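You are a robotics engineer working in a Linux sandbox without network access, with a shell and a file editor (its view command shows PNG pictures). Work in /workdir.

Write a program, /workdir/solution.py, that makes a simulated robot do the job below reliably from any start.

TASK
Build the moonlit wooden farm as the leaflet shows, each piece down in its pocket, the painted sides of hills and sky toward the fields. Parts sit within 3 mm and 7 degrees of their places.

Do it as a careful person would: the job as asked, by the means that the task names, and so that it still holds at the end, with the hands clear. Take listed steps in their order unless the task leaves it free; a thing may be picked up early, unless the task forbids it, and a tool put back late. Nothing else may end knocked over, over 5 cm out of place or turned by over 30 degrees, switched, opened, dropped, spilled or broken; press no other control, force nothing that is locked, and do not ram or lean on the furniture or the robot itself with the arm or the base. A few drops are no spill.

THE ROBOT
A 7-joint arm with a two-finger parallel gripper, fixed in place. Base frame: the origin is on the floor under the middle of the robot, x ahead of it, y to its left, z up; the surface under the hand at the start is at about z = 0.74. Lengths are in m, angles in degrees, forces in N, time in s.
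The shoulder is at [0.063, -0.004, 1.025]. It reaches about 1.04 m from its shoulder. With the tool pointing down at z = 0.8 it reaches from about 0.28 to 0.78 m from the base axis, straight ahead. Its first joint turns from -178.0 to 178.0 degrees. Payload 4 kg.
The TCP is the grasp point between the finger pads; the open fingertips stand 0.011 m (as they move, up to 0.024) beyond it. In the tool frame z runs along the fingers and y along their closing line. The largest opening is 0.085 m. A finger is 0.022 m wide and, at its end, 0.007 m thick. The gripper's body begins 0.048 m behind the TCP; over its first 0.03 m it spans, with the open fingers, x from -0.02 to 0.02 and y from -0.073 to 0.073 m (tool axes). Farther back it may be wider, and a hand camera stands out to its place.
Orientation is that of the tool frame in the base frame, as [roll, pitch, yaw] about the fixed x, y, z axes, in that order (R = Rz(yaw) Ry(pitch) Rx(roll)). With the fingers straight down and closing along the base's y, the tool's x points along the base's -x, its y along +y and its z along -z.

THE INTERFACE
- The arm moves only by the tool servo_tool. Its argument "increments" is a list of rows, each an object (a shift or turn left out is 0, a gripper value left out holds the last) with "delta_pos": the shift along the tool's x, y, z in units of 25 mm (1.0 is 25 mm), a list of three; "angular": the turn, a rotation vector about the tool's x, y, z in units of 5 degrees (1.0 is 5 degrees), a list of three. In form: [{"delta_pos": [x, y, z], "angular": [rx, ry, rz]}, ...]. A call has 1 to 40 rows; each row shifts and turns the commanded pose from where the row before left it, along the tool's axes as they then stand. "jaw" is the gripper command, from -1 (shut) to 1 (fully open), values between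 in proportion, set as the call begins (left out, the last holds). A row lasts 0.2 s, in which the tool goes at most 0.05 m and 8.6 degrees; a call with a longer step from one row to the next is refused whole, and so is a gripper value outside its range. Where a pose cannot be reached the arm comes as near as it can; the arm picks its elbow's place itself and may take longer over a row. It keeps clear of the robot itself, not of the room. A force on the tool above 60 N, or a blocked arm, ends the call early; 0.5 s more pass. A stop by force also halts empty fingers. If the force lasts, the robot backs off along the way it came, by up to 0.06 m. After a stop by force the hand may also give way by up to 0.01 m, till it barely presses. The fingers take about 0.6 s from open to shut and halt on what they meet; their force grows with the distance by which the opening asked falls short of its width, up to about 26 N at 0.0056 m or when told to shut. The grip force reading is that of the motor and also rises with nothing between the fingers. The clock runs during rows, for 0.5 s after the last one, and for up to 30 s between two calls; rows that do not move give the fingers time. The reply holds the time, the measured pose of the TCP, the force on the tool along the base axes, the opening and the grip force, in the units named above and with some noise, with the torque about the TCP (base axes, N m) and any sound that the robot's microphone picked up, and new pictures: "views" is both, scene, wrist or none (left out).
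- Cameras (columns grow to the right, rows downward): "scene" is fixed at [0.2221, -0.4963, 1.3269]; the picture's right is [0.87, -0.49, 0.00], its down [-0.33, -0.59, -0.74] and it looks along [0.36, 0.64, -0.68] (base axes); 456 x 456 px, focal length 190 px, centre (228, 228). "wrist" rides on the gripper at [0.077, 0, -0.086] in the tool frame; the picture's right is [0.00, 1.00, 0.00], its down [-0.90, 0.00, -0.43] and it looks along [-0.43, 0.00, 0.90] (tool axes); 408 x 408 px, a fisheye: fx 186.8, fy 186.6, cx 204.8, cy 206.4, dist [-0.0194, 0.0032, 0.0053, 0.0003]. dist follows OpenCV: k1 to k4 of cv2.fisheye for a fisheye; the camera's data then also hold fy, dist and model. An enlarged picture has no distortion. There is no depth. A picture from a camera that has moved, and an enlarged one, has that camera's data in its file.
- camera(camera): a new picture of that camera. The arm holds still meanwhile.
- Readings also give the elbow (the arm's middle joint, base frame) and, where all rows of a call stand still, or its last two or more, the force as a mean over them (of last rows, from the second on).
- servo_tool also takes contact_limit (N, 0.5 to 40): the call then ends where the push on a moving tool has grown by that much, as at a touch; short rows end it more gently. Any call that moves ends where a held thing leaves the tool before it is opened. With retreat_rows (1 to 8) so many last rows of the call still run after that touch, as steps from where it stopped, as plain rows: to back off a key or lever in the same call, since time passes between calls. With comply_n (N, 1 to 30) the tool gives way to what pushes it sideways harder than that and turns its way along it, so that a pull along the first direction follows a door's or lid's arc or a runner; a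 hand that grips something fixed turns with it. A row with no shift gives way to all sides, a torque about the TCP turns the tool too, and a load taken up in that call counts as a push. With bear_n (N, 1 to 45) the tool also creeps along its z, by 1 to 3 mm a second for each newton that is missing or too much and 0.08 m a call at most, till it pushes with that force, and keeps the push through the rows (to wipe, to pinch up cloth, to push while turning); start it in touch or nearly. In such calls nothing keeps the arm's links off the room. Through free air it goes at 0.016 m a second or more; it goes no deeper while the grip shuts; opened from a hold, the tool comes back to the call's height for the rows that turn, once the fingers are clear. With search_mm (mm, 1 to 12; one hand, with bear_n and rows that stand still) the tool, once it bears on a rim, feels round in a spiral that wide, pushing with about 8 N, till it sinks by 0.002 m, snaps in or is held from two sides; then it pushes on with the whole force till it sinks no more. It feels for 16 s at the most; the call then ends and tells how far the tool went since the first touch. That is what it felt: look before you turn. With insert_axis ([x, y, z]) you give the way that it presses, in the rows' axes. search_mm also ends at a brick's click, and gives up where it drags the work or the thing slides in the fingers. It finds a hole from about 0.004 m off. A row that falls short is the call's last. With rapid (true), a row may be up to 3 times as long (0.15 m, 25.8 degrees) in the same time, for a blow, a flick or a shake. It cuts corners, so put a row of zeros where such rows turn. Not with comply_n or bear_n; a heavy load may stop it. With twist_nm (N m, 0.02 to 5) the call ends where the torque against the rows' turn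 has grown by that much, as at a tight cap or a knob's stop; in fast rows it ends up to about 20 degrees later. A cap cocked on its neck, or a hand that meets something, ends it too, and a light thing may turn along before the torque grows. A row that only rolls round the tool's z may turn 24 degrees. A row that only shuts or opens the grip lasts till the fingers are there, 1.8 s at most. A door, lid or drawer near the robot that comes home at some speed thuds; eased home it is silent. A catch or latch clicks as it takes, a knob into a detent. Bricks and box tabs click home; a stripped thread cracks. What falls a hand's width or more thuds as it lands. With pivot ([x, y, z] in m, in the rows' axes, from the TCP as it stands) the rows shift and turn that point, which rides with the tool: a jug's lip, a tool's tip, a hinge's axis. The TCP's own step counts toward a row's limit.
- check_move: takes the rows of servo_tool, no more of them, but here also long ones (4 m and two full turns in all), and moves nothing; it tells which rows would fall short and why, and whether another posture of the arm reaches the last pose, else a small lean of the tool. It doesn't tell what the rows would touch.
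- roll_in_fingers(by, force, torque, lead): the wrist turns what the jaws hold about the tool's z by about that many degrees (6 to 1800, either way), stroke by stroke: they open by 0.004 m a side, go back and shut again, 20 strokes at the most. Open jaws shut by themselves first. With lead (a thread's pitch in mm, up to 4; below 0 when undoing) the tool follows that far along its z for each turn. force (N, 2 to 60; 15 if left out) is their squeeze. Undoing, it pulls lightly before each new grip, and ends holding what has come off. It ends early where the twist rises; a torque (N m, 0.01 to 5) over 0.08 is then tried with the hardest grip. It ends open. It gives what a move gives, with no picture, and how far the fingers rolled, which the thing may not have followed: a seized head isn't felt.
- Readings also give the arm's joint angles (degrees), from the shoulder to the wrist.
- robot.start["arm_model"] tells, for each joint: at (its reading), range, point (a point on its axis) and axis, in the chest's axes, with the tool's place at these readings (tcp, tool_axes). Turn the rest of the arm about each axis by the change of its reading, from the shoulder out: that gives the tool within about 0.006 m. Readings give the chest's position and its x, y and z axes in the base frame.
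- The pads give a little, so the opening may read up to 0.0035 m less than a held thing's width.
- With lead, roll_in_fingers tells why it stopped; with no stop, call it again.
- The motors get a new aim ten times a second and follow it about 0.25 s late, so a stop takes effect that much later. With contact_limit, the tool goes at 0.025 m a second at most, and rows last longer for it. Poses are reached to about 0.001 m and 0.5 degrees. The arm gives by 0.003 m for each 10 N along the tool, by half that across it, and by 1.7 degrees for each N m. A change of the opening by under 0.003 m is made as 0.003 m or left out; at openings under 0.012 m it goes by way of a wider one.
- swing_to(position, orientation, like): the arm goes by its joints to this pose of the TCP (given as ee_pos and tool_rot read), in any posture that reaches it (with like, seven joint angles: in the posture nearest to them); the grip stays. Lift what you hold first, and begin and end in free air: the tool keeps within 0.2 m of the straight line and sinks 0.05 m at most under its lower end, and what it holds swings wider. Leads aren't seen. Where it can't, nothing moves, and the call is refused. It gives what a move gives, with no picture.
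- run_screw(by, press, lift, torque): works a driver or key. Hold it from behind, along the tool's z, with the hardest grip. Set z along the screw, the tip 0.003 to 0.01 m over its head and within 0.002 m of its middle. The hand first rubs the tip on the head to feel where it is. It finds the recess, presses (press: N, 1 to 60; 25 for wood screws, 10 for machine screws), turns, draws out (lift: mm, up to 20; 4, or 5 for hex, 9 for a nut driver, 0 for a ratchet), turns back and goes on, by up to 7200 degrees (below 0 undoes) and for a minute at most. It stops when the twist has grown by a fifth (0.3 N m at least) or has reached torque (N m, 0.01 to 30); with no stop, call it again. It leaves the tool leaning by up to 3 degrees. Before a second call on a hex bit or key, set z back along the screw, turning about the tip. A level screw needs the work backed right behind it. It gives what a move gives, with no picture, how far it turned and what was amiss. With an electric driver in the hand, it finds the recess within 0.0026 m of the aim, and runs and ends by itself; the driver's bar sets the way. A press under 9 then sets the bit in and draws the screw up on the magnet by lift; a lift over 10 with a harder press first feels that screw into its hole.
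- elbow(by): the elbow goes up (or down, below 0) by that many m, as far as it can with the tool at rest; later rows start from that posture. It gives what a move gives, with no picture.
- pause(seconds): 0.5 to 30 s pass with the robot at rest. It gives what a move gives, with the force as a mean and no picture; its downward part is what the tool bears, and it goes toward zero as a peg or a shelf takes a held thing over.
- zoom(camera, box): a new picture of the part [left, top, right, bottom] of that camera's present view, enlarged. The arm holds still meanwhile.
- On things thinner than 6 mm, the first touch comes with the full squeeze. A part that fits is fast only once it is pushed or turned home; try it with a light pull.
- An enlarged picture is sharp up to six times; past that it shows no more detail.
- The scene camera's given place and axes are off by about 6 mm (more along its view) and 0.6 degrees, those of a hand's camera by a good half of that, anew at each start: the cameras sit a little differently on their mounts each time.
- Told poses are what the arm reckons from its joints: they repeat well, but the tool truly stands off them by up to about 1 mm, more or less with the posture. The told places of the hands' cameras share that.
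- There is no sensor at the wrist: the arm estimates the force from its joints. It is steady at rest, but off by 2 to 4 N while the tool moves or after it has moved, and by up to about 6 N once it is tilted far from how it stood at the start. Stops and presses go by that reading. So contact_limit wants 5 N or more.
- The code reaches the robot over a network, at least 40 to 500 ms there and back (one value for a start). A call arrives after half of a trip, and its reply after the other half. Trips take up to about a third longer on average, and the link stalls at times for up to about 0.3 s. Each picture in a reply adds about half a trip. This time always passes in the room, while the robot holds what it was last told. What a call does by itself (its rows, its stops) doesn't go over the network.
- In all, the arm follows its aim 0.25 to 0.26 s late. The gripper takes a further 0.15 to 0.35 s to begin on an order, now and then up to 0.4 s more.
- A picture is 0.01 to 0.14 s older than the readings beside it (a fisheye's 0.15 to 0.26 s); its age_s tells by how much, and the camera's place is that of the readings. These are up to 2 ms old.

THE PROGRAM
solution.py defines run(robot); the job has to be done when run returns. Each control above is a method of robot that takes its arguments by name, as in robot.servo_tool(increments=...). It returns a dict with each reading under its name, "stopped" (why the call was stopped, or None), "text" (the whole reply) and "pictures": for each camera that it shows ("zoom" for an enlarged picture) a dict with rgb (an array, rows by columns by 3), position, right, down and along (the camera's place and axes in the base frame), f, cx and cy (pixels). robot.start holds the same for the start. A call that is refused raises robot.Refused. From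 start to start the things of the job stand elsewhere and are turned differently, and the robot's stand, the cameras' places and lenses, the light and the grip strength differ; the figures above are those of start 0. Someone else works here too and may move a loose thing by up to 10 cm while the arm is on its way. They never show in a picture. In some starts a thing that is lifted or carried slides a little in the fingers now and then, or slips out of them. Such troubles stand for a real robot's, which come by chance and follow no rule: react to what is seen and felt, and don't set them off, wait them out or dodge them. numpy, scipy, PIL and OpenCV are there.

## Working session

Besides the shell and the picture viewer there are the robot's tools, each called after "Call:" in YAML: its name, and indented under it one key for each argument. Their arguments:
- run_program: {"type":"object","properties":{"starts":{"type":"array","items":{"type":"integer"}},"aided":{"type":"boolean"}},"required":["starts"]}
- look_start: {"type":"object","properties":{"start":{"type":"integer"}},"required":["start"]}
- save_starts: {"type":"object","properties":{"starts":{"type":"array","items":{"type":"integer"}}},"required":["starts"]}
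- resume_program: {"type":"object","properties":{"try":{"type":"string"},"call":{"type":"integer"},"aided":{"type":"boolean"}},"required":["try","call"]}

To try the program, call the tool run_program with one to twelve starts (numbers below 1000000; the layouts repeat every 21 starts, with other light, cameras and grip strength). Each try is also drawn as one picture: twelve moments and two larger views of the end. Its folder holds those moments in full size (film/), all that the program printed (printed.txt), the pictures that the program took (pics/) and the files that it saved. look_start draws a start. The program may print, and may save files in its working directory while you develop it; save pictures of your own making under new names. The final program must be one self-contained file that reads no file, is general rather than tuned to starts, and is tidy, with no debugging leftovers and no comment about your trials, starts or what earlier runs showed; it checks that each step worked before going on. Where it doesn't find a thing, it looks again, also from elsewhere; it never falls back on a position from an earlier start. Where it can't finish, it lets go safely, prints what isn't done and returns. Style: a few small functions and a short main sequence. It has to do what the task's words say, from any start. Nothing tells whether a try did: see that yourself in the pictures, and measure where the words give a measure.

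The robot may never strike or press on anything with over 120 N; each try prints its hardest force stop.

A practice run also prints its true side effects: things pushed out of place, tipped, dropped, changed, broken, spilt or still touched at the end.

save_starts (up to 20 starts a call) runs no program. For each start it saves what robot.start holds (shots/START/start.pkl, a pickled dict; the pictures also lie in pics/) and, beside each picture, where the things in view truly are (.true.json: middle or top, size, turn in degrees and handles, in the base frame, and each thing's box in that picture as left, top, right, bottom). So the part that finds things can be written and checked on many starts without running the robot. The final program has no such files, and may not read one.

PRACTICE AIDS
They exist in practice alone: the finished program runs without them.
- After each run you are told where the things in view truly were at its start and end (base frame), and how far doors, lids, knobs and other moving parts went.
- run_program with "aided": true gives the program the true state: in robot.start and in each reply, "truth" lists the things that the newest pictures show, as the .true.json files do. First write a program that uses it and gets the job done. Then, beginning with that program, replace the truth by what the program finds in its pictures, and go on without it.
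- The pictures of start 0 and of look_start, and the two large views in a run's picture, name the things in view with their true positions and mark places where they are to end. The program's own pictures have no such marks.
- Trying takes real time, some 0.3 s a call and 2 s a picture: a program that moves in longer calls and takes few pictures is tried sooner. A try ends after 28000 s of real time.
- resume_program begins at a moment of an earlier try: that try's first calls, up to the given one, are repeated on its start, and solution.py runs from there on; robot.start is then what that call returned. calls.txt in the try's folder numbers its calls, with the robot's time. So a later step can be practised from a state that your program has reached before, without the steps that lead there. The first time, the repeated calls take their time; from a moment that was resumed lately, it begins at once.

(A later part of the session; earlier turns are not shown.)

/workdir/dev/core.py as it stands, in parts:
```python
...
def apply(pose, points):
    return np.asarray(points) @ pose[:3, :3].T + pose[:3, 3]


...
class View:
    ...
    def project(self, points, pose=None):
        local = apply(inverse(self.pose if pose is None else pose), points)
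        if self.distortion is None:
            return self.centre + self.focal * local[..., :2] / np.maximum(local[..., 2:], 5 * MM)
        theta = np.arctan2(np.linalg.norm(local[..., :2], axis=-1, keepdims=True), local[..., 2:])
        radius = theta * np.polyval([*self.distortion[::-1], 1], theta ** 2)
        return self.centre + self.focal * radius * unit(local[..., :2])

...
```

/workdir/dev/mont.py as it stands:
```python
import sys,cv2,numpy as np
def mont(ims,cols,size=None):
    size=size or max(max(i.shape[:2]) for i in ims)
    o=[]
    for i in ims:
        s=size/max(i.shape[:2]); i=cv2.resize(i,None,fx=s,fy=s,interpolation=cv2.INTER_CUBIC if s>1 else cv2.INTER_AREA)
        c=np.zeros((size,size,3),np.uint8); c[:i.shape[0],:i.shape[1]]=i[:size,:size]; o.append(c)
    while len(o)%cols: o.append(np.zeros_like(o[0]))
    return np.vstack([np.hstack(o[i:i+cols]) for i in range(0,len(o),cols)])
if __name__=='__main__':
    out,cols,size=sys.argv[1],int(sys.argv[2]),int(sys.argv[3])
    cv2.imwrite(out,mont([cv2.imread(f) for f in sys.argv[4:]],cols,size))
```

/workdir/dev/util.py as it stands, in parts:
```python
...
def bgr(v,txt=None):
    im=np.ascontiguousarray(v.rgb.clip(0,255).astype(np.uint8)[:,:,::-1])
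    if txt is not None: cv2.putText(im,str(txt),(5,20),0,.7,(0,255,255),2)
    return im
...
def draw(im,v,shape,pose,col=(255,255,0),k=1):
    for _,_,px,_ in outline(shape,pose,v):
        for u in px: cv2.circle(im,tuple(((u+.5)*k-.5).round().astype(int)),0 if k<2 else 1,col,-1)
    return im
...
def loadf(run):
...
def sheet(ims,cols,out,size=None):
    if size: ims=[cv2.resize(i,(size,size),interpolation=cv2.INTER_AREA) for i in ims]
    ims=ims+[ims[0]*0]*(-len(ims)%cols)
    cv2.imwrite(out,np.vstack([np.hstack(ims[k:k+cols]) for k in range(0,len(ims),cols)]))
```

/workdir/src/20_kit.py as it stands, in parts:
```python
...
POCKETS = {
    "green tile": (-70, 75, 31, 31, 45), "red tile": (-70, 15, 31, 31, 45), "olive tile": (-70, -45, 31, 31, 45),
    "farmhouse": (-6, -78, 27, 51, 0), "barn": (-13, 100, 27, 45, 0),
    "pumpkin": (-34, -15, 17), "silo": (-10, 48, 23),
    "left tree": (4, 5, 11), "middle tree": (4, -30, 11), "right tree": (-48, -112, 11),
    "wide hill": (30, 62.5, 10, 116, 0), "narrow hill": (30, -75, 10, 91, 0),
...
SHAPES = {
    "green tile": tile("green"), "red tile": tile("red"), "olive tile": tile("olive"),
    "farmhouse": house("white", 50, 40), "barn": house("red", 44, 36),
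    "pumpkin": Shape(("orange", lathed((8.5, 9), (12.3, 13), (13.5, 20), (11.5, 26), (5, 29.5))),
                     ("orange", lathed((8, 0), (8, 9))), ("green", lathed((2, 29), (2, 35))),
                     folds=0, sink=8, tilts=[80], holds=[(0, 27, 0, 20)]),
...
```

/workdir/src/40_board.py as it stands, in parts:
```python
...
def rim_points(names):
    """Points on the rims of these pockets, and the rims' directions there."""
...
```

Call:
run_program:
  starts: [13,4,1,3]

```text
start 13: the program ran to its end; ended at 1010 s after 736 calls; force stops 0; side effects: none; picture: runs/017_start13/film.png
truly, at the start (base frame, m): night sky panel middle [0.685, -0.224, 0.823], turned -135.0 degrees; olive hill panel middle [0.646, -0.185, 0.801], turned -135.0 degrees; wide green hill middle [0.651, -0.103, 0.79], turned -135.0 degrees; narrow green hill middle [0.558, -0.196, 0.789], turned -135.0 degrees; wooden moon middle [0.625, -0.037, 0.821], turned -135.0 degrees; wooden tree middle [0.397, -0.164, 0.782], turned 57.0 degrees; wooden tree middle [0.537, -0.125, 0.786], turned -135.0 degrees; wooden tree middle [0.356, -0.186, 0.782], turned -32.0 degrees; green field tile middle [0.508, -0.047, 0.758], turned -135.0 degrees; red field tile middle [0.558, 0.002, 0.758], turned -135.0 degrees; olive field tile middle [0.441, -0.113, 0.758], turned -156.0 degrees; wooden barn middle [0.146, -0.643, 0.769], turned 55.0 degrees; barn roof middle [0.232, -0.545, 0.76], turned -15.0 degrees; wooden farmhouse middle [0.231, -0.629, 0.771], turned 125.0 degrees; farmhouse roof middle [0.141, -0.475, 0.761], turned 90.0 degrees; wooden chimney middle [0.126, -0.605, 0.763], turned -75.0 degrees
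truly, at the end (base frame, m): night sky panel middle [0.469, -0.403, 0.831], turned -135.0 degrees; olive hill panel middle [0.442, -0.376, 0.809], turned -135.0 degrees; wide green hill middle [0.471, -0.317, 0.798], turned -135.0 degrees; narrow green hill middle [0.374, -0.414, 0.797], turned -135.0 degrees; wooden moon middle [0.43, -0.414, 0.829], turned -135.0 degrees; wooden tree middle [0.386, -0.364, 0.794], turned 35.0 degrees; wooden tree middle [0.292, -0.385, 0.794], turned -180.0 degrees; wooden tree middle [0.412, -0.339, 0.794], turned -34.0 degrees; green field tile middle [0.409, -0.237, 0.77], turned -180.0 degrees; red field tile middle [0.366, -0.279, 0.77], turned 90.0 degrees; olive field tile middle [0.324, -0.322, 0.77], turned 180.0 degrees; wooden barn middle [0.467, -0.26, 0.781], turned 45.0 degrees; barn roof middle [0.467, -0.26, 0.808], turned 45.0 degrees; wooden farmhouse middle [0.346, -0.391, 0.783], turned -135.0 degrees; farmhouse roof middle [0.346, -0.391, 0.813], turned 45.0 degrees; wooden chimney middle [0.346, -0.391, 0.825], turned -45.0 degrees
not done: []

start 4: the program ran to its end; ended at 1968 s after 1080 calls; force stops 0; side effects: none; picture: runs/017_start4/film.png
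truly, at the start (base frame, m): night sky panel middle [0.543, 0.276, 0.823], turned -90.0 degrees; olive hill panel middle [0.488, 0.276, 0.801], turned -90.0 degrees; wide green hill middle [0.433, 0.338, 0.79], turned -90.0 degrees; narrow green hill middle [0.433, 0.206, 0.789], turned -90.0 degrees; wooden moon middle [0.368, 0.366, 0.821], turned -90.0 degrees; wooden tree middle [0.391, 0.301, 0.775], turned -131.0 degrees; wooden tree middle [0.59, 0.08, 0.773], turned 49.0 degrees; wooden tree middle [0.368, 0.181, 0.786], turned -90.0 degrees; green field tile middle [0.29, 0.287, 0.758], turned -54.0 degrees; red field tile middle [0.284, 0.079, 0.758], turned 48.0 degrees; olive field tile middle [0.291, 0.137, 0.758], turned 147.0 degrees; wooden barn middle [0.273, -0.106, 0.769], turned 19.0 degrees; barn roof middle [0.249, -0.18, 0.76], turned 174.0 degrees; wooden farmhouse middle [0.376, -0.285, 0.771], turned -84.0 degrees; farmhouse roof middle [0.504, -0.226, 0.761], turned -149.0 degrees; wooden chimney middle [0.328, -0.41, 0.763], turned -96.0 degrees
truly, at the end (base frame, m): night sky panel middle [0.516, -0.004, 0.835], turned -90.0 degrees; olive hill panel middle [0.478, -0.003, 0.809], turned -90.0 degrees; wide green hill middle [0.456, 0.059, 0.798], turned -90.0 degrees; narrow green hill middle [0.456, -0.079, 0.797], turned -90.0 degrees; wooden moon middle [0.497, -0.038, 0.829], turned -90.0 degrees; wooden tree middle [0.379, -0.115, 0.794], turned -63.0 degrees; wooden tree middle [0.43, 0.002, 0.794], turned 44.0 degrees; wooden tree middle [0.431, -0.033, 0.794], turned -124.0 degrees; green field tile middle [0.357, 0.072, 0.774], turned -135.0 degrees; red field tile middle [0.356, 0.012, 0.77], turned 45.0 degrees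; olive field tile middle [0.356, -0.048, 0.774], turned 135.0 degrees; wooden barn middle [0.414, 0.097, 0.781], turned 90.0 degrees; barn roof middle [0.414, 0.096, 0.808], turned -90.0 degrees; wooden farmhouse middle [0.421, -0.082, 0.783], turned -90.0 degrees; farmhouse roof middle [0.421, -0.082, 0.813], turned -90.0 degrees; wooden chimney middle [0.421, -0.082, 0.825], turned -90.0 degrees
not done: []

start 1: the program ran to its end; ended at 1395 s after 875 calls; force stops 0; side effects: none; picture: runs/017_start1/film.png
truly, at the start (base frame, m): night sky panel middle [0.721, -0.26, 0.823], turned -135.0 degrees; olive hill panel middle [0.682, -0.221, 0.801], turned -135.0 degrees; wide green hill middle [0.687, -0.138, 0.79], turned -135.0 degrees; narrow green hill middle [0.593, -0.231, 0.789], turned -135.0 degrees; wooden moon middle [0.66, -0.072, 0.821], turned -135.0 degrees; wooden tree middle [0.389, -0.221, 0.782], turned -67.0 degrees; wooden tree middle [0.673, -0.468, 0.752], turned -148.0 degrees; wooden tree middle [0.682, -0.363, 0.773], turned 69.0 degrees; green field tile middle [0.75, -0.305, 0.749], turned -89.0 degrees; red field tile middle [0.607, -0.005, 0.758], turned -70.0 degrees; olive field tile middle [0.528, -0.139, 0.758], turned 29.0 degrees; wooden barn middle [0.124, -0.467, 0.769], turned -146.0 degrees; barn roof middle [0.199, -0.6, 0.76], turned 120.0 degrees; wooden farmhouse middle [0.244, -0.723, 0.771], turned 104.0 degrees; farmhouse roof middle [0.157, -0.403, 0.761], turned -35.0 degrees; wooden chimney middle [0.214, -0.465, 0.763], turned 37.0 degrees
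truly, at the end (base frame, m): night sky panel middle [0.398, -0.322, 0.782], turned -145.0 degrees; olive hill panel middle [0.679, -0.218, 0.801], turned -135.0 degrees; wide green hill middle [0.686, -0.138, 0.79], turned -135.0 degrees; narrow green hill middle [0.593, -0.231, 0.789], turned -135.0 degrees; wooden moon middle [0.66, -0.072, 0.821], turned -135.0 degrees; wooden tree middle [0.389, -0.22, 0.782], turned -67.0 degrees; wooden tree middle [0.673, -0.468, 0.752], turned -148.0 degrees; wooden tree middle [0.79, -0.322, 0.752], turned -4.0 degrees; red field tile middle [0.607, -0.005, 0.758], turned -70.0 degrees; olive field tile middle [0.527, -0.138, 0.758], turned 29.0 degrees; wooden barn middle [0.123, -0.467, 0.769], turned -146.0 degrees; barn roof middle [0.199, -0.599, 0.76], turned 120.0 degrees; wooden farmhouse middle [0.244, -0.723, 0.771], turned 104.0 degrees; farmhouse roof middle [0.157, -0.403, 0.761], turned -35.0 degrees; wooden chimney middle [0.213, -0.465, 0.763], turned 37.0 degrees; wooden silo middle [0.08, -0.655, 0.751], turned 135.0 degrees
not done: ['red tile', 'olive tile', 'farmhouse', 'barn', 'pumpkin', 'silo', 'dome', 'farmhouse roof', 'barn roof', 'left tree', 'middle tree', 'right tree', 'chimney', 'wide hill', 'narrow hill', 'olive hill', 'moon', 'sky']

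start 3: the program ran to its end; ended at 854 s after 582 calls; force stops 0; side effects: none; picture: runs/017_start3/film.png
truly, at the start (base frame, m): night sky panel middle [0.614, -0.224, 0.823], turned -135.0 degrees; olive hill panel middle [0.576, -0.185, 0.801], turned -135.0 degrees; wide green hill middle [0.581, -0.103, 0.79], turned -135.0 degrees; narrow green hill middle [0.487, -0.196, 0.789], turned -135.0 degrees; wooden moon middle [0.554, -0.037, 0.821], turned -135.0 degrees; wooden tree middle [0.503, -0.354, 0.782], turned -49.0 degrees; wooden tree middle [0.349, -0.139, 0.782], turned -83.0 degrees; wooden tree middle [0.561, -0.33, 0.773], turned 142.0 degrees; green field tile middle [0.443, -0.03, 0.758], turned -92.0 degrees; red field tile middle [0.52, 0.001, 0.758], turned -100.0 degrees; olive field tile middle [0.383, -0.082, 0.758], turned 70.0 degrees; wooden barn middle [0.136, -0.433, 0.769], turned 49.0 degrees; barn roof middle [0.11, -0.368, 0.76], turned 14.0 degrees; wooden farmhouse middle [0.255, -0.563, 0.771], turned 179.0 degrees; farmhouse roof middle [0.167, -0.249, 0.761], turned -126.0 degrees; wooden chimney middle [0.177, -0.629, 0.763], turned 56.0 degrees
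truly, at the end (base frame, m): night sky panel middle [0.398, -0.403, 0.831], turned -135.0 degrees; olive hill panel middle [0.371, -0.376, 0.809], turned -135.0 degrees; wide green hill middle [0.399, -0.317, 0.798], turned -135.0 degrees; narrow green hill middle [0.302, -0.414, 0.797], turned -135.0 degrees; wooden moon middle [0.36, -0.415, 0.829], turned -135.0 degrees; wooden tree middle [0.316, -0.364, 0.794], turned -45.0 degrees; wooden tree middle [0.34, -0.339, 0.794], turned -129.0 degrees; wooden tree middle [0.221, -0.385, 0.794], turned 158.0 degrees; green field tile middle [0.338, -0.237, 0.77], turned -90.0 degrees; red field tile middle [0.295, -0.279, 0.77], turned -180.0 degrees; olive field tile middle [0.253, -0.322, 0.77], turned 0.0 degrees; wooden barn middle [0.396, -0.26, 0.781], turned 45.0 degrees; barn roof middle [0.396, -0.26, 0.808], turned 45.0 degrees; wooden farmhouse middle [0.275, -0.391, 0.783], turned -135.0 degrees; farmhouse roof middle [0.275, -0.392, 0.813], turned -135.0 degrees; wooden chimney middle [0.275, -0.392, 0.825], turned 45.0 degrees
not done: []
```

```bash
cd /workdir; for s in 13 4 1 3; do echo $s miss $(grep -c MISS runs/017_start$s/out.txt) failed $(grep -c FAILED runs/017_start$s/out.txt) slid $(grep -c SLID runs/017_start$s/out.txt); done; cut -c1-160 runs/017_start4/out.txt | tr -s ' ' | head -60
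```

```text
13 miss 21 failed 1 slid 11
4 miss 45 failed 3 slid 16
1 miss 52 failed 18 slid 14
3 miss 8 failed 0 slid 8
 79 v10 CAL 0.96 [ 1.4 1.4 -2.1 0.2 0.3 0.1] [424.9 -3.2 769.5 -0.1 0.1 0.1]
 123 v18 find chimney 0.55 (array([ -98.3, -404.7, -20.7]), 0)
 123 v18 STEP green tile
 161 v20 inspect 0.77 0.77 [-135.6 289.8 -20.1] tilt 0 moved 0.85
 161 v20 plan 23.56 [-0. 0. 33.1] pitch 0.00 twist 75 31
 172 v21 grip 0.70 0.29 gap 29.90 30.00 [ 0.1 0.4 0. -0.1 -0.1 0. ]
 178 v22 inhand 0.59 0.78 SLID foot [-2.8 -0.8 2.6] rot [ 0.1 -4.7 -0.1] alt [-2.3 -0. 2.6] gap 29.90
 178 v23 board 0.99 [-0.47, -0.34, -0.17, -0.06]
 189 v23 down n 1 [1. 0.3] [-0.3 0.2 -0.5] [1.4, 1.0, 4.5] j3 -1.40 
 193 v24 seat 0.84 [ 0. 0.3 -0.4 0.1 0.1 0.2]
 193 v24 STEP red tile
 201 v26 inspect 0.76 0.76 [-141.6 83. -19.3] tilt 0 moved 0.88
 201 v26 plan 53.65 [ 1.8 0. 35. ] pitch 5.00 twist 28 43
 212 v27 grip 0.70 0.21 gap 29.90 30.00 [ 0.2 0.3 0.8 0. -0. 0.1]
 216 v28 inhand 0.64 0.90 SLID foot [-0.2 -0.6 1.6] rot [ 0.1 3.7 -0.1] alt [-0.7 -0. 1.5] gap 29.90
 216 v29 board 0.99 [0.32, -0.06, 0.04, -0.03]
 226 v29 down n 0 [-1.4 0.2] [-0.6 -0.2 0.5] [-0.1, 2.8, 3.5] j3 3.40 
 230 v30 seat 0.87 [ 0.1 0.2 -0.2 -0. -0. -0.1]
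 230 v30 STEP olive tile
 247 v32 inspect 0.81 0.81 [-134.6 140.6 -19.4] tilt 0 moved 1.11
 247 v32 plan 22.27 [ 0. -0. 33.1] pitch 0.00 twist -64 -36
 259 v33 grip 0.75 0.06 gap 29.90 30.00 [-0. -0.2 0.5 0.2 -0.1 -0. ]
 263 v34 inhand 0.60 0.81 SLID foot [-2.5 -0.4 2.5] rot [ 0. -3.8 -0. ] alt [-2.2 -0.1 2.5] gap 29.90
 263 v35 board 0.99 [0.16, 0.49, 0.08, 0.05]
 271 v35 down n 0 [ 0.6 -0.2] [ 0.5 -0.2 -4.4] [-0.4, -0.4, 1.3] j3 -7.10 MISS
 274 v36 inhand 0.86 0.89 foot [-0.1 -0. -0. ] rot [ 0. -0. -0.] alt [-0.7 0.1 0.4] gap 29.90
 274 v37 board 0.99 [0.07, 0.15, -0.12, -0.01]
 286 v37 down n 1 [ 0.9 -0.2] [-0.3 0.4 -1.1] [-1.3, -0.4, 2.0] j3 -5.10 
 289 v38 seat 0.84 [-0.1 -0.3 -0.3 -0.1 -0.1 -0.2]
 289 v38 STEP farmhouse
 297 v40 inspect 0.75 0.75 [ -50. -280.5 -19.5] tilt 0 moved 0.38
 297 v40 plan 6.57 [ 0. -0. 35.9] pitch 0.00 twist -42 -77
 311 v41 grip 0.85 0.13 gap 26.10 26.00 [-0.2 -0. 0.3 -0. -0. 0.1]
 315 v42 inhand 0.79 0.91 SLID foot [-0.7 0.3 1.2] rot [ 0. -0.1 -0. ] alt [-0.9 -0. 1.1] gap 26.10
 315 v43 board 0.95 [0.07, 0.18, 0.01, 0.04]
 333 v43 down n 6 [0.1 0.1] [-0.3 -0.3 1. ] [0.8, 0.4, 1.2] j3 -0.10 
 337 v44 seat 0.94 [ 0.3 -0.4 -0.6 -0.1 0.2 -0. ]
 337 v44 STEP barn
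 356 v46 inspect 0.75 0.75 [-153. -101.8 -19.4] tilt 0 moved 1.01
 356 v46 plan 9.37 [ 0. -1. 35.9] pitch 5.00 twist 45 74
 370 v47 grip 0.73 0.22 gap 26.10 26.00 [ 0.1 -0.5 -0.5 0. -0.1 0.1]
 375 v48 inhand 0.69 0.91 SLID foot [-1.4 0.1 2.3] rot [-0.2 0.2 0.1] alt [-1.6 -0. 2.2] gap 26.10
 375 v49 board 0.98 [0.07, -1.18, -0.18, -0.08]
 385 v49 down n 0 [-0.9 -0.2] [ 0.1 0.1 -1.9] [0.1, 0.3, -0.1] j3 -8.60 
 389 v50 seat 0.83 [-0. 0. 0.3 -0.3 -0.2 0. ]
 389 v50 STEP pumpkin
 407 v52 inspect 0.92 0.92 [ -6.6 -359.4 -19. ] tilt 0 moved 1.08
 407 v52 plan 24.96 [ 0. -0. 39.4] pitch 0.00 twist -38 -42
 419 v53 FAILED the fingers met something beside the pumpkin
 419 v53 STEP pumpkin
 426 v55 inspect 0.92 0.92 [ -6.5 -359.5 -19.2] tilt 0 moved 0.24
 426 v55 plan 24.49 [ 0. -0. 39.4] pitch 0.00 twist -43 -42
 438 v56 FAILED the fingers met something beside the pumpkin
 438 v56 STEP pumpkin
 446 v58 inspect 0.91 0.92 [ -6.5 -359.6 -19.1] tilt 0 moved 0.15
 446 v58 plan 25.19 [ 0. -0. 39.4] pitch 0.00 twist -36 -42
 458 v59 grip 0.88 0.22 gap 26.10 27.00 [ 0. -0.4 -0.8 -0. -0.1 0. ]
 463 v60 inhand 0.85 0.89 foot [-0. -0.4 0. ] rot [ 0. -0.1 0. ] alt [-0.7 0. 0.1] gap 26.10
 463 v61 board 0.99 [0.05, 0.99, 0.01, 0.07]
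 478 v61 down n 4 [ 0.2 -0.2] [ 0. 0.1 -1. ] [0.5, 0.3, 0.1] j3 3.20 
```

```bash
cd /workdir; cut -c1-170 runs/017_start1/out.txt | tr -s ' ' | head -60
```

```text
 71 v10 CAL 0.99 [-0.3 -0.6 7.2 0.4 0.4 -0.1] [ 439.8 -375.6 767.6 -0.1 -0. -44.9]
 104 v18 STEP green tile
 123 v20 inspect 0.75 0.75 [170.1 268.1 -29.1] tilt 0 moved 1.51
 123 v20 SKY ASIDE
 138 v24 inspect 0.91 0.89 [117. 279.9 -14.5] tilt 0 moved 0.72
 138 v24 plan 19.80 [ -0. -2.2 137.3] pitch 10.00 twist 67 90
 160 v26 grip 0.88 0.06 gap 8.80 9.00 [-0.1 -0.2 -0.4 0.2 0.1 0.1]
 165 v28 inhand 0.87 0.87 foot [-0.3 0. 0. ] rot [ 0. 0. -0.] alt [ 1.4 -0.1 0.9] gap 8.80
 165 v29 board 0.98 [-0.06, 0.07, -0.12, 0.03]
 177 v29 down n 3 [ 2. -0.3] [-0.4 0.1 -1.5] [-1.7, -1.0, 0.7] j3 -11.30 
 181 v31 seat 0.92 [ 0.1 -1. 0.3 -0.7 -0.1 0.1]
 181 v31 STEP green tile
 198 v33 inspect 0.81 0.81 [170.4 267.7 -28.6] tilt 0 moved 0.41
 198 v33 plan 118.96 [ 2.2 0. 35.8] pitch 10.00 twist 25 35
 210 v34 grip 0.79 0.19 gap 30.00 30.00 [ 0.2 -0.1 -0.2 0.1 0.1 0.1]
 217 v35 inhand 0.70 0.86 SLID foot [-1.4 0.4 1.7] rot [-0.1 -1.8 0. ] alt [-1.6 0. 1.7] gap 30.00
 217 v36 board 0.98 [-0.03, 0.15, 0.36, -0.01]
 227 v36 down n 1 [2.3 0.1] [-0.9 0.3 1.7] [-1.0, 0.0, 3.0] j3 -7.90 
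 230 v37 seat 0.87 [ 0.3 -0.2 -0.4 -0. 0.1 0.2]
 230 v37 STEP red tile
 230 v37 SKY BACK
 238 v41 inspect 0.85 0.89 [51.9 0. -7.7] tilt 0 moved 0.73
 238 v41 plan 20.47 [ -0. -2.2 137.3] pitch 10.00 twist 90 67
 258 v43 grip 0.90 0.29 gap 8.80 9.00 [ 0.4 0.4 -0.6 -0. -0.1 0. ]
 263 v43 STOP None [0.3, 0.3, -1.5] []
 263 v43 SHORT 81.29 0.84 [-30.2, 67.0, -0.8, 2.0, -9.4, 107.8, 72.5]
 263 v45 inhand 0.93 0.94 foot [-0.1 -0. 0. ] rot [ 0. -0. -0.1] alt [-0.4 -0. -0.8] gap 8.80
 263 v46 board 0.00 [0.0, 0.0, 0.0, 0.0]
 281 v46 down n 7 [2.1 0.2] [-0.3 -0.8 -4.2] [-0.1, -0.1, 0.4] j3 -0.30 MISS
 284 v46 STOP None [0.8, -0.2, -1.2] []
 284 v46 SHORT 11.34 0.16 [-26.3, 72.0, -0.1, 2.4, -9.4, 102.2, 69.1]
 284 v48 inhand 0.89 0.89 foot [-1.4 0.1 0. ] rot [-0. -0.1 0.1] alt [ 1.4 -0. 1.8] gap 8.80
 284 v49 board 0.55 [-0.53, 1.42, 0.0, 0.03]
 297 v49 down n 3 [ 2. -0.2] [ 0.2 -0.5 -4.1] [-0.1, -1.4, -0.7] j3 -1.10 MISS
 301 v49 STOP None [0.3, -0.3, -0.8] []
 301 v49 SHORT 10.32 0.30 [-26.1, 70.4, 5.5, 6.0, -15.0, 100.0, 69.9]
 301 v51 inhand 0.90 0.91 foot [-0.2 -0. 0. ] rot [ 0.1 0. -0. ] alt [-0. -0.1 0.7] gap 8.80
 301 v52 board 0.57 [-0.26, 1.55, 0.0, 0.05]
 322 v52 down n 7 [ 2.1 -0.7] [ 1.2 -0.2 -3.7] [-0.4, 1.6, 1.6] j3 5.20 MISS
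 325 v52 STOP None [-0.2, -0.5, -1.2] []
 325 v52 SHORT 9.50 0.47 [-26.0, 71.9, 6.8, 2.1, -16.2, 102.2, 69.0]
 325 v54 inhand 0.90 0.92 foot [-0. -0.3 0. ] rot [-0.1 0. -0.1] alt [-0.7 0.3 0. ] gap 8.80
 325 v55 board 0.57 [-0.79, 1.62, 0.0, 0.02]
 341 v55 down n 5 [ 2.3 -0.2] [-0.3 -0.1 -4. ] [0.7, 1.0, 0.2] j3 5.30 MISS
 344 v55 STOP None [-0.3, -0.7, -2.2] []
 344 v55 SHORT 10.44 0.50 [-26.3, 71.9, 7.7, 2.4, -17.6, 102.2, 68.9]
 344 v57 inhand 0.91 0.92 foot [-0.5 0.1 0. ] rot [-0. -0.1 0.1] alt [-0.9 -0.1 -0. ] gap 8.80
 344 v58 board 0.57 [-0.68, 1.62, 0.0, 0.02]
 362 v58 down n 7 [2.1 0.4] [ 0.5 0.1 -4.1] [0.9, -0.7, -1.3] j3 8.00 MISS
 364 v58 STOP None [-0.7, 0.2, -2.1] []
 364 v58 SHORT 9.81 0.49 [-26.1, 71.5, 11.3, 3.1, -20.9, 101.8, 69.6]
 364 v60 inhand 0.89 0.91 foot [-0.6 0.1 0. ] rot [ 0.2 -0.1 0. ] alt [-0.5 -0.2 0.3] gap 8.80
 364 v61 board 0.57 [-0.4, 1.33, 0.0, 0.06]
 378 v61 down n 4 [ 2.4 -0.3] [ 0.3 -1.1 -7.3] [1.0, -0.4, -2.0] j3 10.90 MISS
 382 v61 STOP None [-0.7, -1.1, -1.6] []
 382 v61 SHORT 9.88 0.28 [-25.9, 71.3, 11.5, 3.3, -20.9, 101.8, 69.5]
 382 v63 inhand 0.86 0.92 foot [ 0.1 -0.1 0. ] rot [-0. 0.1 -0.1] alt [ 2.7 0.1 -0.1] gap 8.80
 382 v64 board 0.57 [-0.72, 1.46, 0.0, 0.03]
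 392 v64 down n 1 [ 2.1 -0.2] [ 1.2 0.5 -8.7] [0.1, -1.7, -0.5] j3 10.90 MISS
 395 v64 STOP None [0.0, -0.4, -2.5] []
```

```bash
cd /workdir; ls -l --time-style=full-iso runs/017_start*/out.txt | awk '{print $7,$9}'; grep -v "inspect\|plan \|grip\|board" runs/017_start4/out.txt | cut -c1-150 | tr -s ' ' | sed -n '30,400p' | sed 's/\[[^]]*,[^]]*\] j3.\{7\}//; s/alt.*//' 
```

```text
10:48:57.340437776 runs/017_start1/out.txt
10:36:39.116406639 runs/017_start13/out.txt
10:32:23.636395863 runs/017_start3/out.txt
10:59:50.240465314 runs/017_start4/out.txt
 463 v60 inhand 0.85 0.89 foot [-0. -0.4 0. ] rot [ 0. -0.1 0. ] 
 478 v61 down n 4 [ 0.2 -0.2] [ 0. 0.1 -1. ] [0.5, 0.3, 0.1] j3 3.20 
 482 v62 seat 0.84 [ 0.3 0.1 0.2 -0. 0. -0.1]
 482 v62 STEP silo
 515 v66 inhand 0.72 0.76 foot [-0.8 0. -0. ] rot [-0.1 -0.3 -0. ] 
 528 v67 down n 3 [-0.1 -0.1] [-0.9 0.5 0.2] 
 533 v68 seat 0.89 [-0.2 0.4 -0. 0.1 0. -0. ]
 533 v68 STEP dome
 565 v72 inhand 0.80 0.86 foot [-0.5 -0.1 -0. ] rot [ 0. -0. -0.] 
 565 v74 base 0.90 [ 0.1 0.4 0. -0.1 0. -0.1]
 577 v74 down n 2 [ 0.2 -0. ] [ 0.2 -0.1 -0.3] 
 581 v75 seat 0.87 [ 0.1 -0.1 -0.1 0. -0.1 -0. ]
 581 v75 STEP farmhouse roof
 613 v79 inhand 0.78 0.82 foot [ 0. -0.5 0. ] rot [-0.1 -0. 0.1] 
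 613 v81 base 0.86 [ 0.2 -0.4 0. 0.1 0.1 -0.1]
 623 v81 down n 0 [-0.1 0. ] [-0.6 0.1 -0.4] 
 627 v82 seat 0.80 [ 0.4 0.2 0.3 0.1 -0.3 -0.1]
 627 v82 STEP barn roof
 656 v86 inhand 0.73 0.92 SLID foot [-0.2 -0.1 2. ] rot [-0.1 0.6 0.1] 
 656 v88 base 0.87 [-0.5 0.7 0. -0.1 -0. 0. ]
 664 v88 down n 0 [0.1 0. ] [ 0.3 0.4 -7.3]  MISS
 668 v89 inhand 0.91 0.92 foot [-0.3 -0.1 -0. ] rot [ 0. 0.1 -0. ] 
 668 v91 base 0.85 [ 0.1 0.9 0. -0.2 0. -0.1]
 679 v91 down n 2 [-0.2 0.2] [ 0. 0.5 -7.4]  MISS
 682 v92 inhand 0.91 0.92 foot [ 0.3 -0. 0. ] rot [0. 0.1 0. ] 
 682 v94 base 0.86 [ 0.1 0. 0. -0.1 0. 0.1]
 693 v94 down n 2 [-0. -0.] [ 0.2 0.1 -7. ]  MISS
 697 v95 inhand 0.90 0.90 foot [-0.2 0. -0. ] rot [ 0. 0. -0.] 
 697 v97 base 0.86 [-0.1 0.1 0. -0.1 0. 0. ]
 709 v97 down n 3 [-0.3 -0.2] [ 0. 0.7 -7.4]  MISS
 713 v98 inhand 0.90 0.91 foot [0. 0.1 0. ] rot [ 0. 0.1 -0. ] 
 713 v100 base 0.86 [ 0.1 0.3 0. -0.1 0. -0. ]
 727 v100 down n 5 [-0.3 -0.3] [-0.1 0.8 -7.1]  MISS
 731 v101 inhand 0.89 0.89 foot [0.2 0.2 0. ] rot [ 0. 0.1 -0. ] 
 731 v103 base 0.88 [ 0.4 0.6 0. -0.1 0. -0. ]
 741 v103 down n 1 [-0.2 0.2] [-0.1 0.5 -6.8]  MISS
 744 v104 inhand 0.91 0.91 foot [-0.2 0. -0. ] rot [0. 0. 0.] 
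 744 v106 base 0.86 [-0.1 0.3 0. -0.1 -0. 0.1]
 755 v106 down n 2 [0.1 0.2] [ 0.6 0.2 -6.1]  MISS
 759 v107 inhand 0.91 0.91 foot [ 0. -0.2 0. ] rot [-0. 0. 0.] 
 759 v109 base 0.58 [-0.3 -0.3 -0. 0. -0. -0. ]
 771 v109 down n 2 [ 0.1 -0. ] [ 0.5 0.6 -4.7]  MISS
 775 v110 inhand 0.91 0.91 foot [ 0.1 -0.2 0. ] rot [-0. 0. -0.] 
 775 v112 base 0.91 [ 0. -3.3 -0.1 0.2 -0. -0. ]
 786 v112 down n 2 [ 0.1 -0.1] [ 0.1 0.4 -5.4]  MISS
 790 v113 inhand 0.91 0.92 foot [ 0.2 -0. 0. ] rot [0. 0. 0.] 
 790 v115 base 0.91 [ 0. -0.3 -0. 0. -0. -0. ]
 800 v115 down n 1 [-0.2 0.2] [-0.4 1.3 -4.3]  MISS
 804 v116 inhand 0.92 0.92 foot [-0.1 0. -0. ] rot [-0. -0. 0.] 
 804 v118 base 0.91 [ 0. -0.1 -0. 0. -0. -0.1]
 818 v118 down n 4 [-0.2 -0.2] [-0.4 0.6 -5.2]  MISS
 822 v119 inhand 0.92 0.93 foot [-0.1 0.2 -0. ] rot [ 0. 0. -0.] 
 822 v121 base 0.91 [-0. -0. -0. 0. -0. 0.1]
 835 v121 down n 1 [0. 0.2] [ 0.6 0.6 -0.1]  
 839 v122 seat 0.94 [ 0.3 0.4 0.4 -0.1 -0.1 0. ]
 839 v122 STEP left tree
 871 v126 inhand 0.75 0.80 foot [ 0.2 -0.4 0.1] rot [-0. -0.2 0. ] 
 880 v127 down n 0 [-0.1 0.1] [ 0.1 0.4 -2.2] 
 885 v128 seat 0.86 [-0.6 -0.8 0.7 -0.6 0.3 0. ]
 885 v128 STEP middle tree
 912 v132 inhand 0.76 0.83 SLID foot [-2.1 -0.6 2.1] rot [-0. -0.8 0. ] 
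 920 v133 down n 0 [0.2 0.2] [ 0.3 0.2 -8.1] MISS
 924 v134 inhand 0.83 0.80 foot [0. 0.1 0. ] rot [ 0.1 -0. 0. ] 
 934 v135 down n 1 [0.3 0. ] [-0.4 -0.2 -8.1] MISS
 938 v136 inhand 0.78 0.82 foot [-0. -0.1 -0. ] rot [0.3 0.2 0. ] 
 950 v137 down n 3 [-0. -0.1] [ 0.1 0.5 -8.2] MISS
 954 v138 inhand 0.81 0.82 foot [ 0. 0.1 -0. ] rot [0.1 0.1 0. ] 
 963 v139 down n 1 [ 0.1 -0. ] [ 0.1 0.8 -8. ] MISS
 967 v140 inhand 0.75 0.82 SLID foot [ 0.7 -0.2 0.1] rot [0.2 1.5 0. ] 
 982 v141 down n 6 [-0.4 0.1] [-0.5 0.6 -7.8] MISS
 987 v142 inhand 0.61 0.82 SLID foot [ 1.1 -0.7 -1. ] rot [ 1.5 2. -0. ] 
 999 v143 down n 2 [-0.6 0.7] [-0.2 0.4 -0.6] 
 1004 v144 seat 0.85 [ 0.4 -0.7 0.6 -0.7 -0.3 0.1]
 1004 v144 STEP right tree
 1049 v148 inhand 0.82 0.85 foot [ 0.3 -1. 0.1] rot [-0. 0.1 0. ] 
 1057 v148 down n 1 [-0.1 -0. ] [ 0.1 -0.2 -2.1]  
 1059 v148 STEP right tree
 1097 v152 inhand 0.74 0.72 foot [-0.3 0.5 -0. ] rot [-0.2 0. 0.1] 
 1107 v152 down n 2 [-2.2 -0.2] [-1.2 -0. -0.4]  
 1108 v152 STEP right tree
 1146 v156 inhand 0.71 0.85 SLID foot [-1.3 -0.5 2. ] rot [ 0. -1. 0.] 
 1155 v157 down n 1 [ 0.4 -0.1] [ 0.2 0. -6.9] ISS
 1158 v158 inhand 0.84 0.84 foot [-0.3 -0. -0. ] rot [0. 0. 0.] 
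 1168 v159 down n 1 [ 0.3 -0.2] [ 0.4 0.2 -7.5] ISS
 1171 v160 inhand 0.84 0.84 foot [ 0.4 -0.2 0. ] rot [ 0. -0. 0.] 
 1184 v161 down n 4 [ 0.3 -0.2] [ 0.9 0.3 -7.3] ISS
 1188 v162 inhand 0.85 0.85 foot [-0.1 0.1 0. ] rot [ 0.2 -0.1 0. ] 
 1201 v163 down n 4 [0.5 0.2] [-0.3 0.7 -6.4] ISS
 1204 v164 inhand 0.85 0.83 foot [-0.5 0.1 -0. ] rot [ 0.1 -0.1 0. ] 
 1222 v165 down n 7 [0.7 0.6] [-0.1 0.6 -6.2] ISS
 1225 v166 inhand 0.84 0.81 foot [ 0. -0.3 0. ] rot [-0. -0.2 0. ] 
 1237 v167 down n 3 [ 0.3 -0.1] [ 0.6 0.3 -7.2] ISS
 1240 v168 inhand 0.84 0.82 foot [-0.1 0.1 0. ] rot [-0. -0.2 0. ] 
 1249 v169 down n 1 [0.4 0.1] [ 0.6 -0.1 -7.2] ISS
 1253 v170 inhand 0.84 0.79 foot [-0.2 0. 0. ] rot [-0.1 -0.2 -0. ] 
 1263 v171 down n 2 [0.5 0. ] [ 0.2 0.1 -7.1] ISS
 1266 v172 inhand 0.83 0.81 foot [-0.4 -0.2 -0. ] rot [-0. -0.2 0. ] 
 1276 v173 down n 1 [ 0.2 -0.1] [-0.4 1. -6.2] ISS
 1279 v174 inhand 0.82 0.80 foot [0.1 0.1 0. ] rot [-0. -0.2 0. ] 
 1291 v175 down n 2 [0.6 0. ] [0. 0.2 0.7] [-1.4, -1.3, 1.1] j3 5.30 
 1295 v176 seat 0.84 [-0.7 0.6 0.4 0.3 0.7 0. ]
 1295 v176 STEP chimney
 1322 v180 inhand 0.51 0.77 SLID foot [-1.1 -0.7 0.3] rot [ 0.2 -2.8 -0. ] 
 1322 v182 base 0.87 [ 0.5 0.2 -0. 0. 0. -0.1]
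 1336 v182 down n 2 [1. 0.1] [-0.1 -0.2 0.1] [1.7, -0.4, 4.8] j3 4.90 
 1340 v183 seat 0.75 [ 0.5 0.2 -0.7 -0.1 0.3 -0.1]
 1340 v183 STEP wide hill
 1370 v187 inhand 0.84 0.86 foot [-0.1 -0.1 -0. ] rot [-0. -0. 0.] 
 1383 v188 down n 4 [3.8 0. ] [ 0.4 0.6 -0.9]  
 1388 v189 seat 0.91 [-0.3 0. -0. -0.2 0.1 0. ]
 1388 v189 STEP narrow hill
 1418 v193 inhand 0.88 0.89 foot [-0. -0.2 0.1] rot [ 0.1 -0.1 -0.1] 
 1428 v194 down n 0 [-0.1 0.2] [-0.1 -0.2 -0.4] 
 1432 v195 seat 0.91 [ 0.3 0.1 -0.1 0. -0.4 0.3]
 1432 v195 STEP olive hill
 1466 v203 inhand 0.87 0.91 foot [ 0. -0.3 -0. ] rot [-0.1 0. -0.1] 
 1480 v204 down n 3 [ 0.3 -0.2] [-0.6 -0.6 -0.6]  
 1484 v206 seat 0.89 [-0.2 0.5 -0. 0.4 0.2 -0. ]
 1484 v206 STEP moon
 1522 v210 inhand 0.72 0.82 SLID foot [-1.1 -0.4 1.6] rot [ 0.1 0.2 -0. ] 
 1537 v211 down n 4 [0.1 0.3] [-0.4 -0.2 0.7] 
 1541 v212 seat 0.86 [-0.3 0. 0.1 0. 0.1 0.1]
 1541 v212 STEP sky
 1568 v220 inhand 0.88 0.88 foot [-0.1 -0.1 0. ] rot [-0.2 0. 0.1] 
 1578 v221 down n 1 [0.1 0.1] [-4. 1.2 -5.5] MISS
 1579 v221 SHORT 4.12 0.28 [-6.6, 27.5, -8.2, 94.6, 4.5, 58.4, 86.9]
 1581 v223 inhand 0.85 0.86 foot [ 1.1 0.1 -0. ] rot [ 0.1 0.1 -0.1] 
 1600 v224 down n 7 [0.6 0.3] [ 0.7 1. -6.4] MISS
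 1603 v226 inhand 0.87 0.88 foot [ 0.3 0. -0. ] rot [-0.1 0.1 0.1] 
 1619 v227 down n 6 [0.2 0. ] [ 0.3 0.2 -6.4] MISS
 1623 v229 inhand 0.86 0.87 foot [ 0.4 0. -0. ] rot [ 0. 0.1 -0. ] 
 1637 v230 down n 5 [-0.1 -0.2] [ 0.2 0.8 -6.3] MISS
 1641 v232 inhand 0.86 0.86 foot [-0.3 0.1 0. ] rot [-0. 0.1 0. ] 
 1650 v233 down n 0 [ 0.2 -0.1] [ 0.1 1.2 -6.3] MISS
 1653 v235 inhand 0.87 0.87 foot [ 0.3 -0. -0. ] rot [-0.1 0.1 0. ] 
 1668 v236 down n 5 [-0.2 -0. ] [-0.5 1.2 -6.3] MISS
 1671 v238 inhand 0.84 0.86 foot [ 0.7 -0. -0. ] rot [-0. 0.1 -0.1] 
 1688 v239 down n 6 [0. 0.3] [ 0.1 0.2 -6.3]  MISS
 1691 v241 inhand 0.84 0.87 foot [ 0.2 0.1 -0. ] rot [ 0.1 0.1 -0. ] 
 1700 v242 down n 0 [-0.2 -0.1] [-0.2 0.5 -6.2]  MISS
 1702 v244 inhand 0.86 0.87 foot [ 0.1 0. -0. ] rot [-0. 0.1 0. ] 
 1712 v245 down n 1 [-0.2 0.1] [-0.5 0.9 -6.1]  MISS
 1716 v247 inhand 0.85 0.86 foot [ 0.2 0.1 -0. ] rot [-0. 0.1 0.1] 
 1728 v248 down n 3 [-0.3 -0.1] [ -0.2 0.6 -10.1]  MISS
 1732 v250 inhand 0.80 0.89 SLID foot [-0.6 -0. 1.5] rot [0.1 0.2 0. ] 
 1743 v251 down n 2 [-0.4 -0.3] [-0.5 0. -8.6]  MISS
 1746 v253 inhand 0.89 0.90 foot [ 0.1 0. -0. ] rot [ 0. 0. -0.] 
 1765 v254 down n 7 [-0.7 0.2] [-0.8 1. -4.7]  MISS
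 1768 v256 inhand 0.73 0.87 SLID foot [-1.3 0.2 2. ] rot [-0.2 -0.3 0.2] 
 1778 v257 down n 0 [-0.1 0.1] [-0.6 0.5 -2.8]  MISS
 1778 v257 FAILED the sky does not go in
 1783 v259 inhand 0.89 0.89 foot [-0.1 0. 0. ] rot [ 0.1 -0.1 -0. ] 
 1799 v259 down n 5 [0. 0.1] [ 1.2 1. -0.9]  
 1802 v259 STEP sky
 1829 v267 inhand 0.64 0.85 SLID foot [-1. 0.3 2.6] rot [-0.5 -1.4 0.2] 
 1841 v268 down n 1 [ 0.5 -0.1] [ 1.3 -0.3 -4.4]  MISS
 1844 v270 inhand 0.84 0.89 foot [-0.1 -0. 0. ] rot [-0.1 -0.1 -0.1] 
 1862 v271 down n 6 [-0.1 -0.3] [ 0.7 -0.1 -5.2]  MISS
 1865 v273 inhand 0.86 0.88 foot [ 0.1 0.2 -0. ] rot [ 0. -0.1 -0. ] 
 1885 v274 down n 7 [ 0.3 -1. ] [-0.1 0.2 -4.7]  MISS
 1888 v276 inhand 0.82 0.88 foot [-0.4 0.1 0. ] rot [ 0. -0. 0.1] 
 1901 v277 down n 3 [ 0.4 -0.2] [ 0.4 1.3 -4.2]  MISS
 1904 v279 inhand 0.84 0.88 foot [ 0.3 -0. -0. ] rot [-0. -0. -0.] 
 1915 v280 down n 1 [ 0.1 -0.3] [ 1.2 0.8 -4.5]  MISS
 1918 v282 inhand 0.83 0.88 foot [-0.4 0.1 0. ] rot [-0. -0. 0.1] 
 1934 v283 down n 6 [ 0.4 -0.1] [-0.5 0.6 -4.7]  MISS
 1937 v285 inhand 0.82 0.90 SLID foot [2.2 0.1 4.6] rot [-0.1 0.6 0. ] 
 1959 v286 down n 7 [ 0.1 -1.4] [ 0.3 -1. 0.1]  
 1963 v288 seat 0.84 [-0.5 -0.3 0.5 -0.7 0.1 -0. ]
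 1967 v289 END cpu 75.91
```

```bash
cd /workdir/dev; cat > t14.py <<'E'
from util import *
V,d=loadf(sys.argv[1]);ims=[]
for i in map(int,sys.argv[3:]):
    im=bgr(V[i],i)
    for tag,name,pose,idx in d['keep']:
        if i in idx and pose is not None and tag!='held0':
            if name: draw(im,V[i],SHAPES[name],pose)
            else:
                for u in V[i].project(apply(pose,rim_points(POCKETS)[0])): cv2.circle(im,tuple(u.round().astype(int)),0,(255,255,0),-1)
    ims.append(im)
sheet(ims,int(sys.argv[2]),'/tmp/a.png')
E
OMP_NUM_THREADS=1 python3 t14.py 017_start4 3 88 112 221 224 286 289
```

```text
(no output)
```

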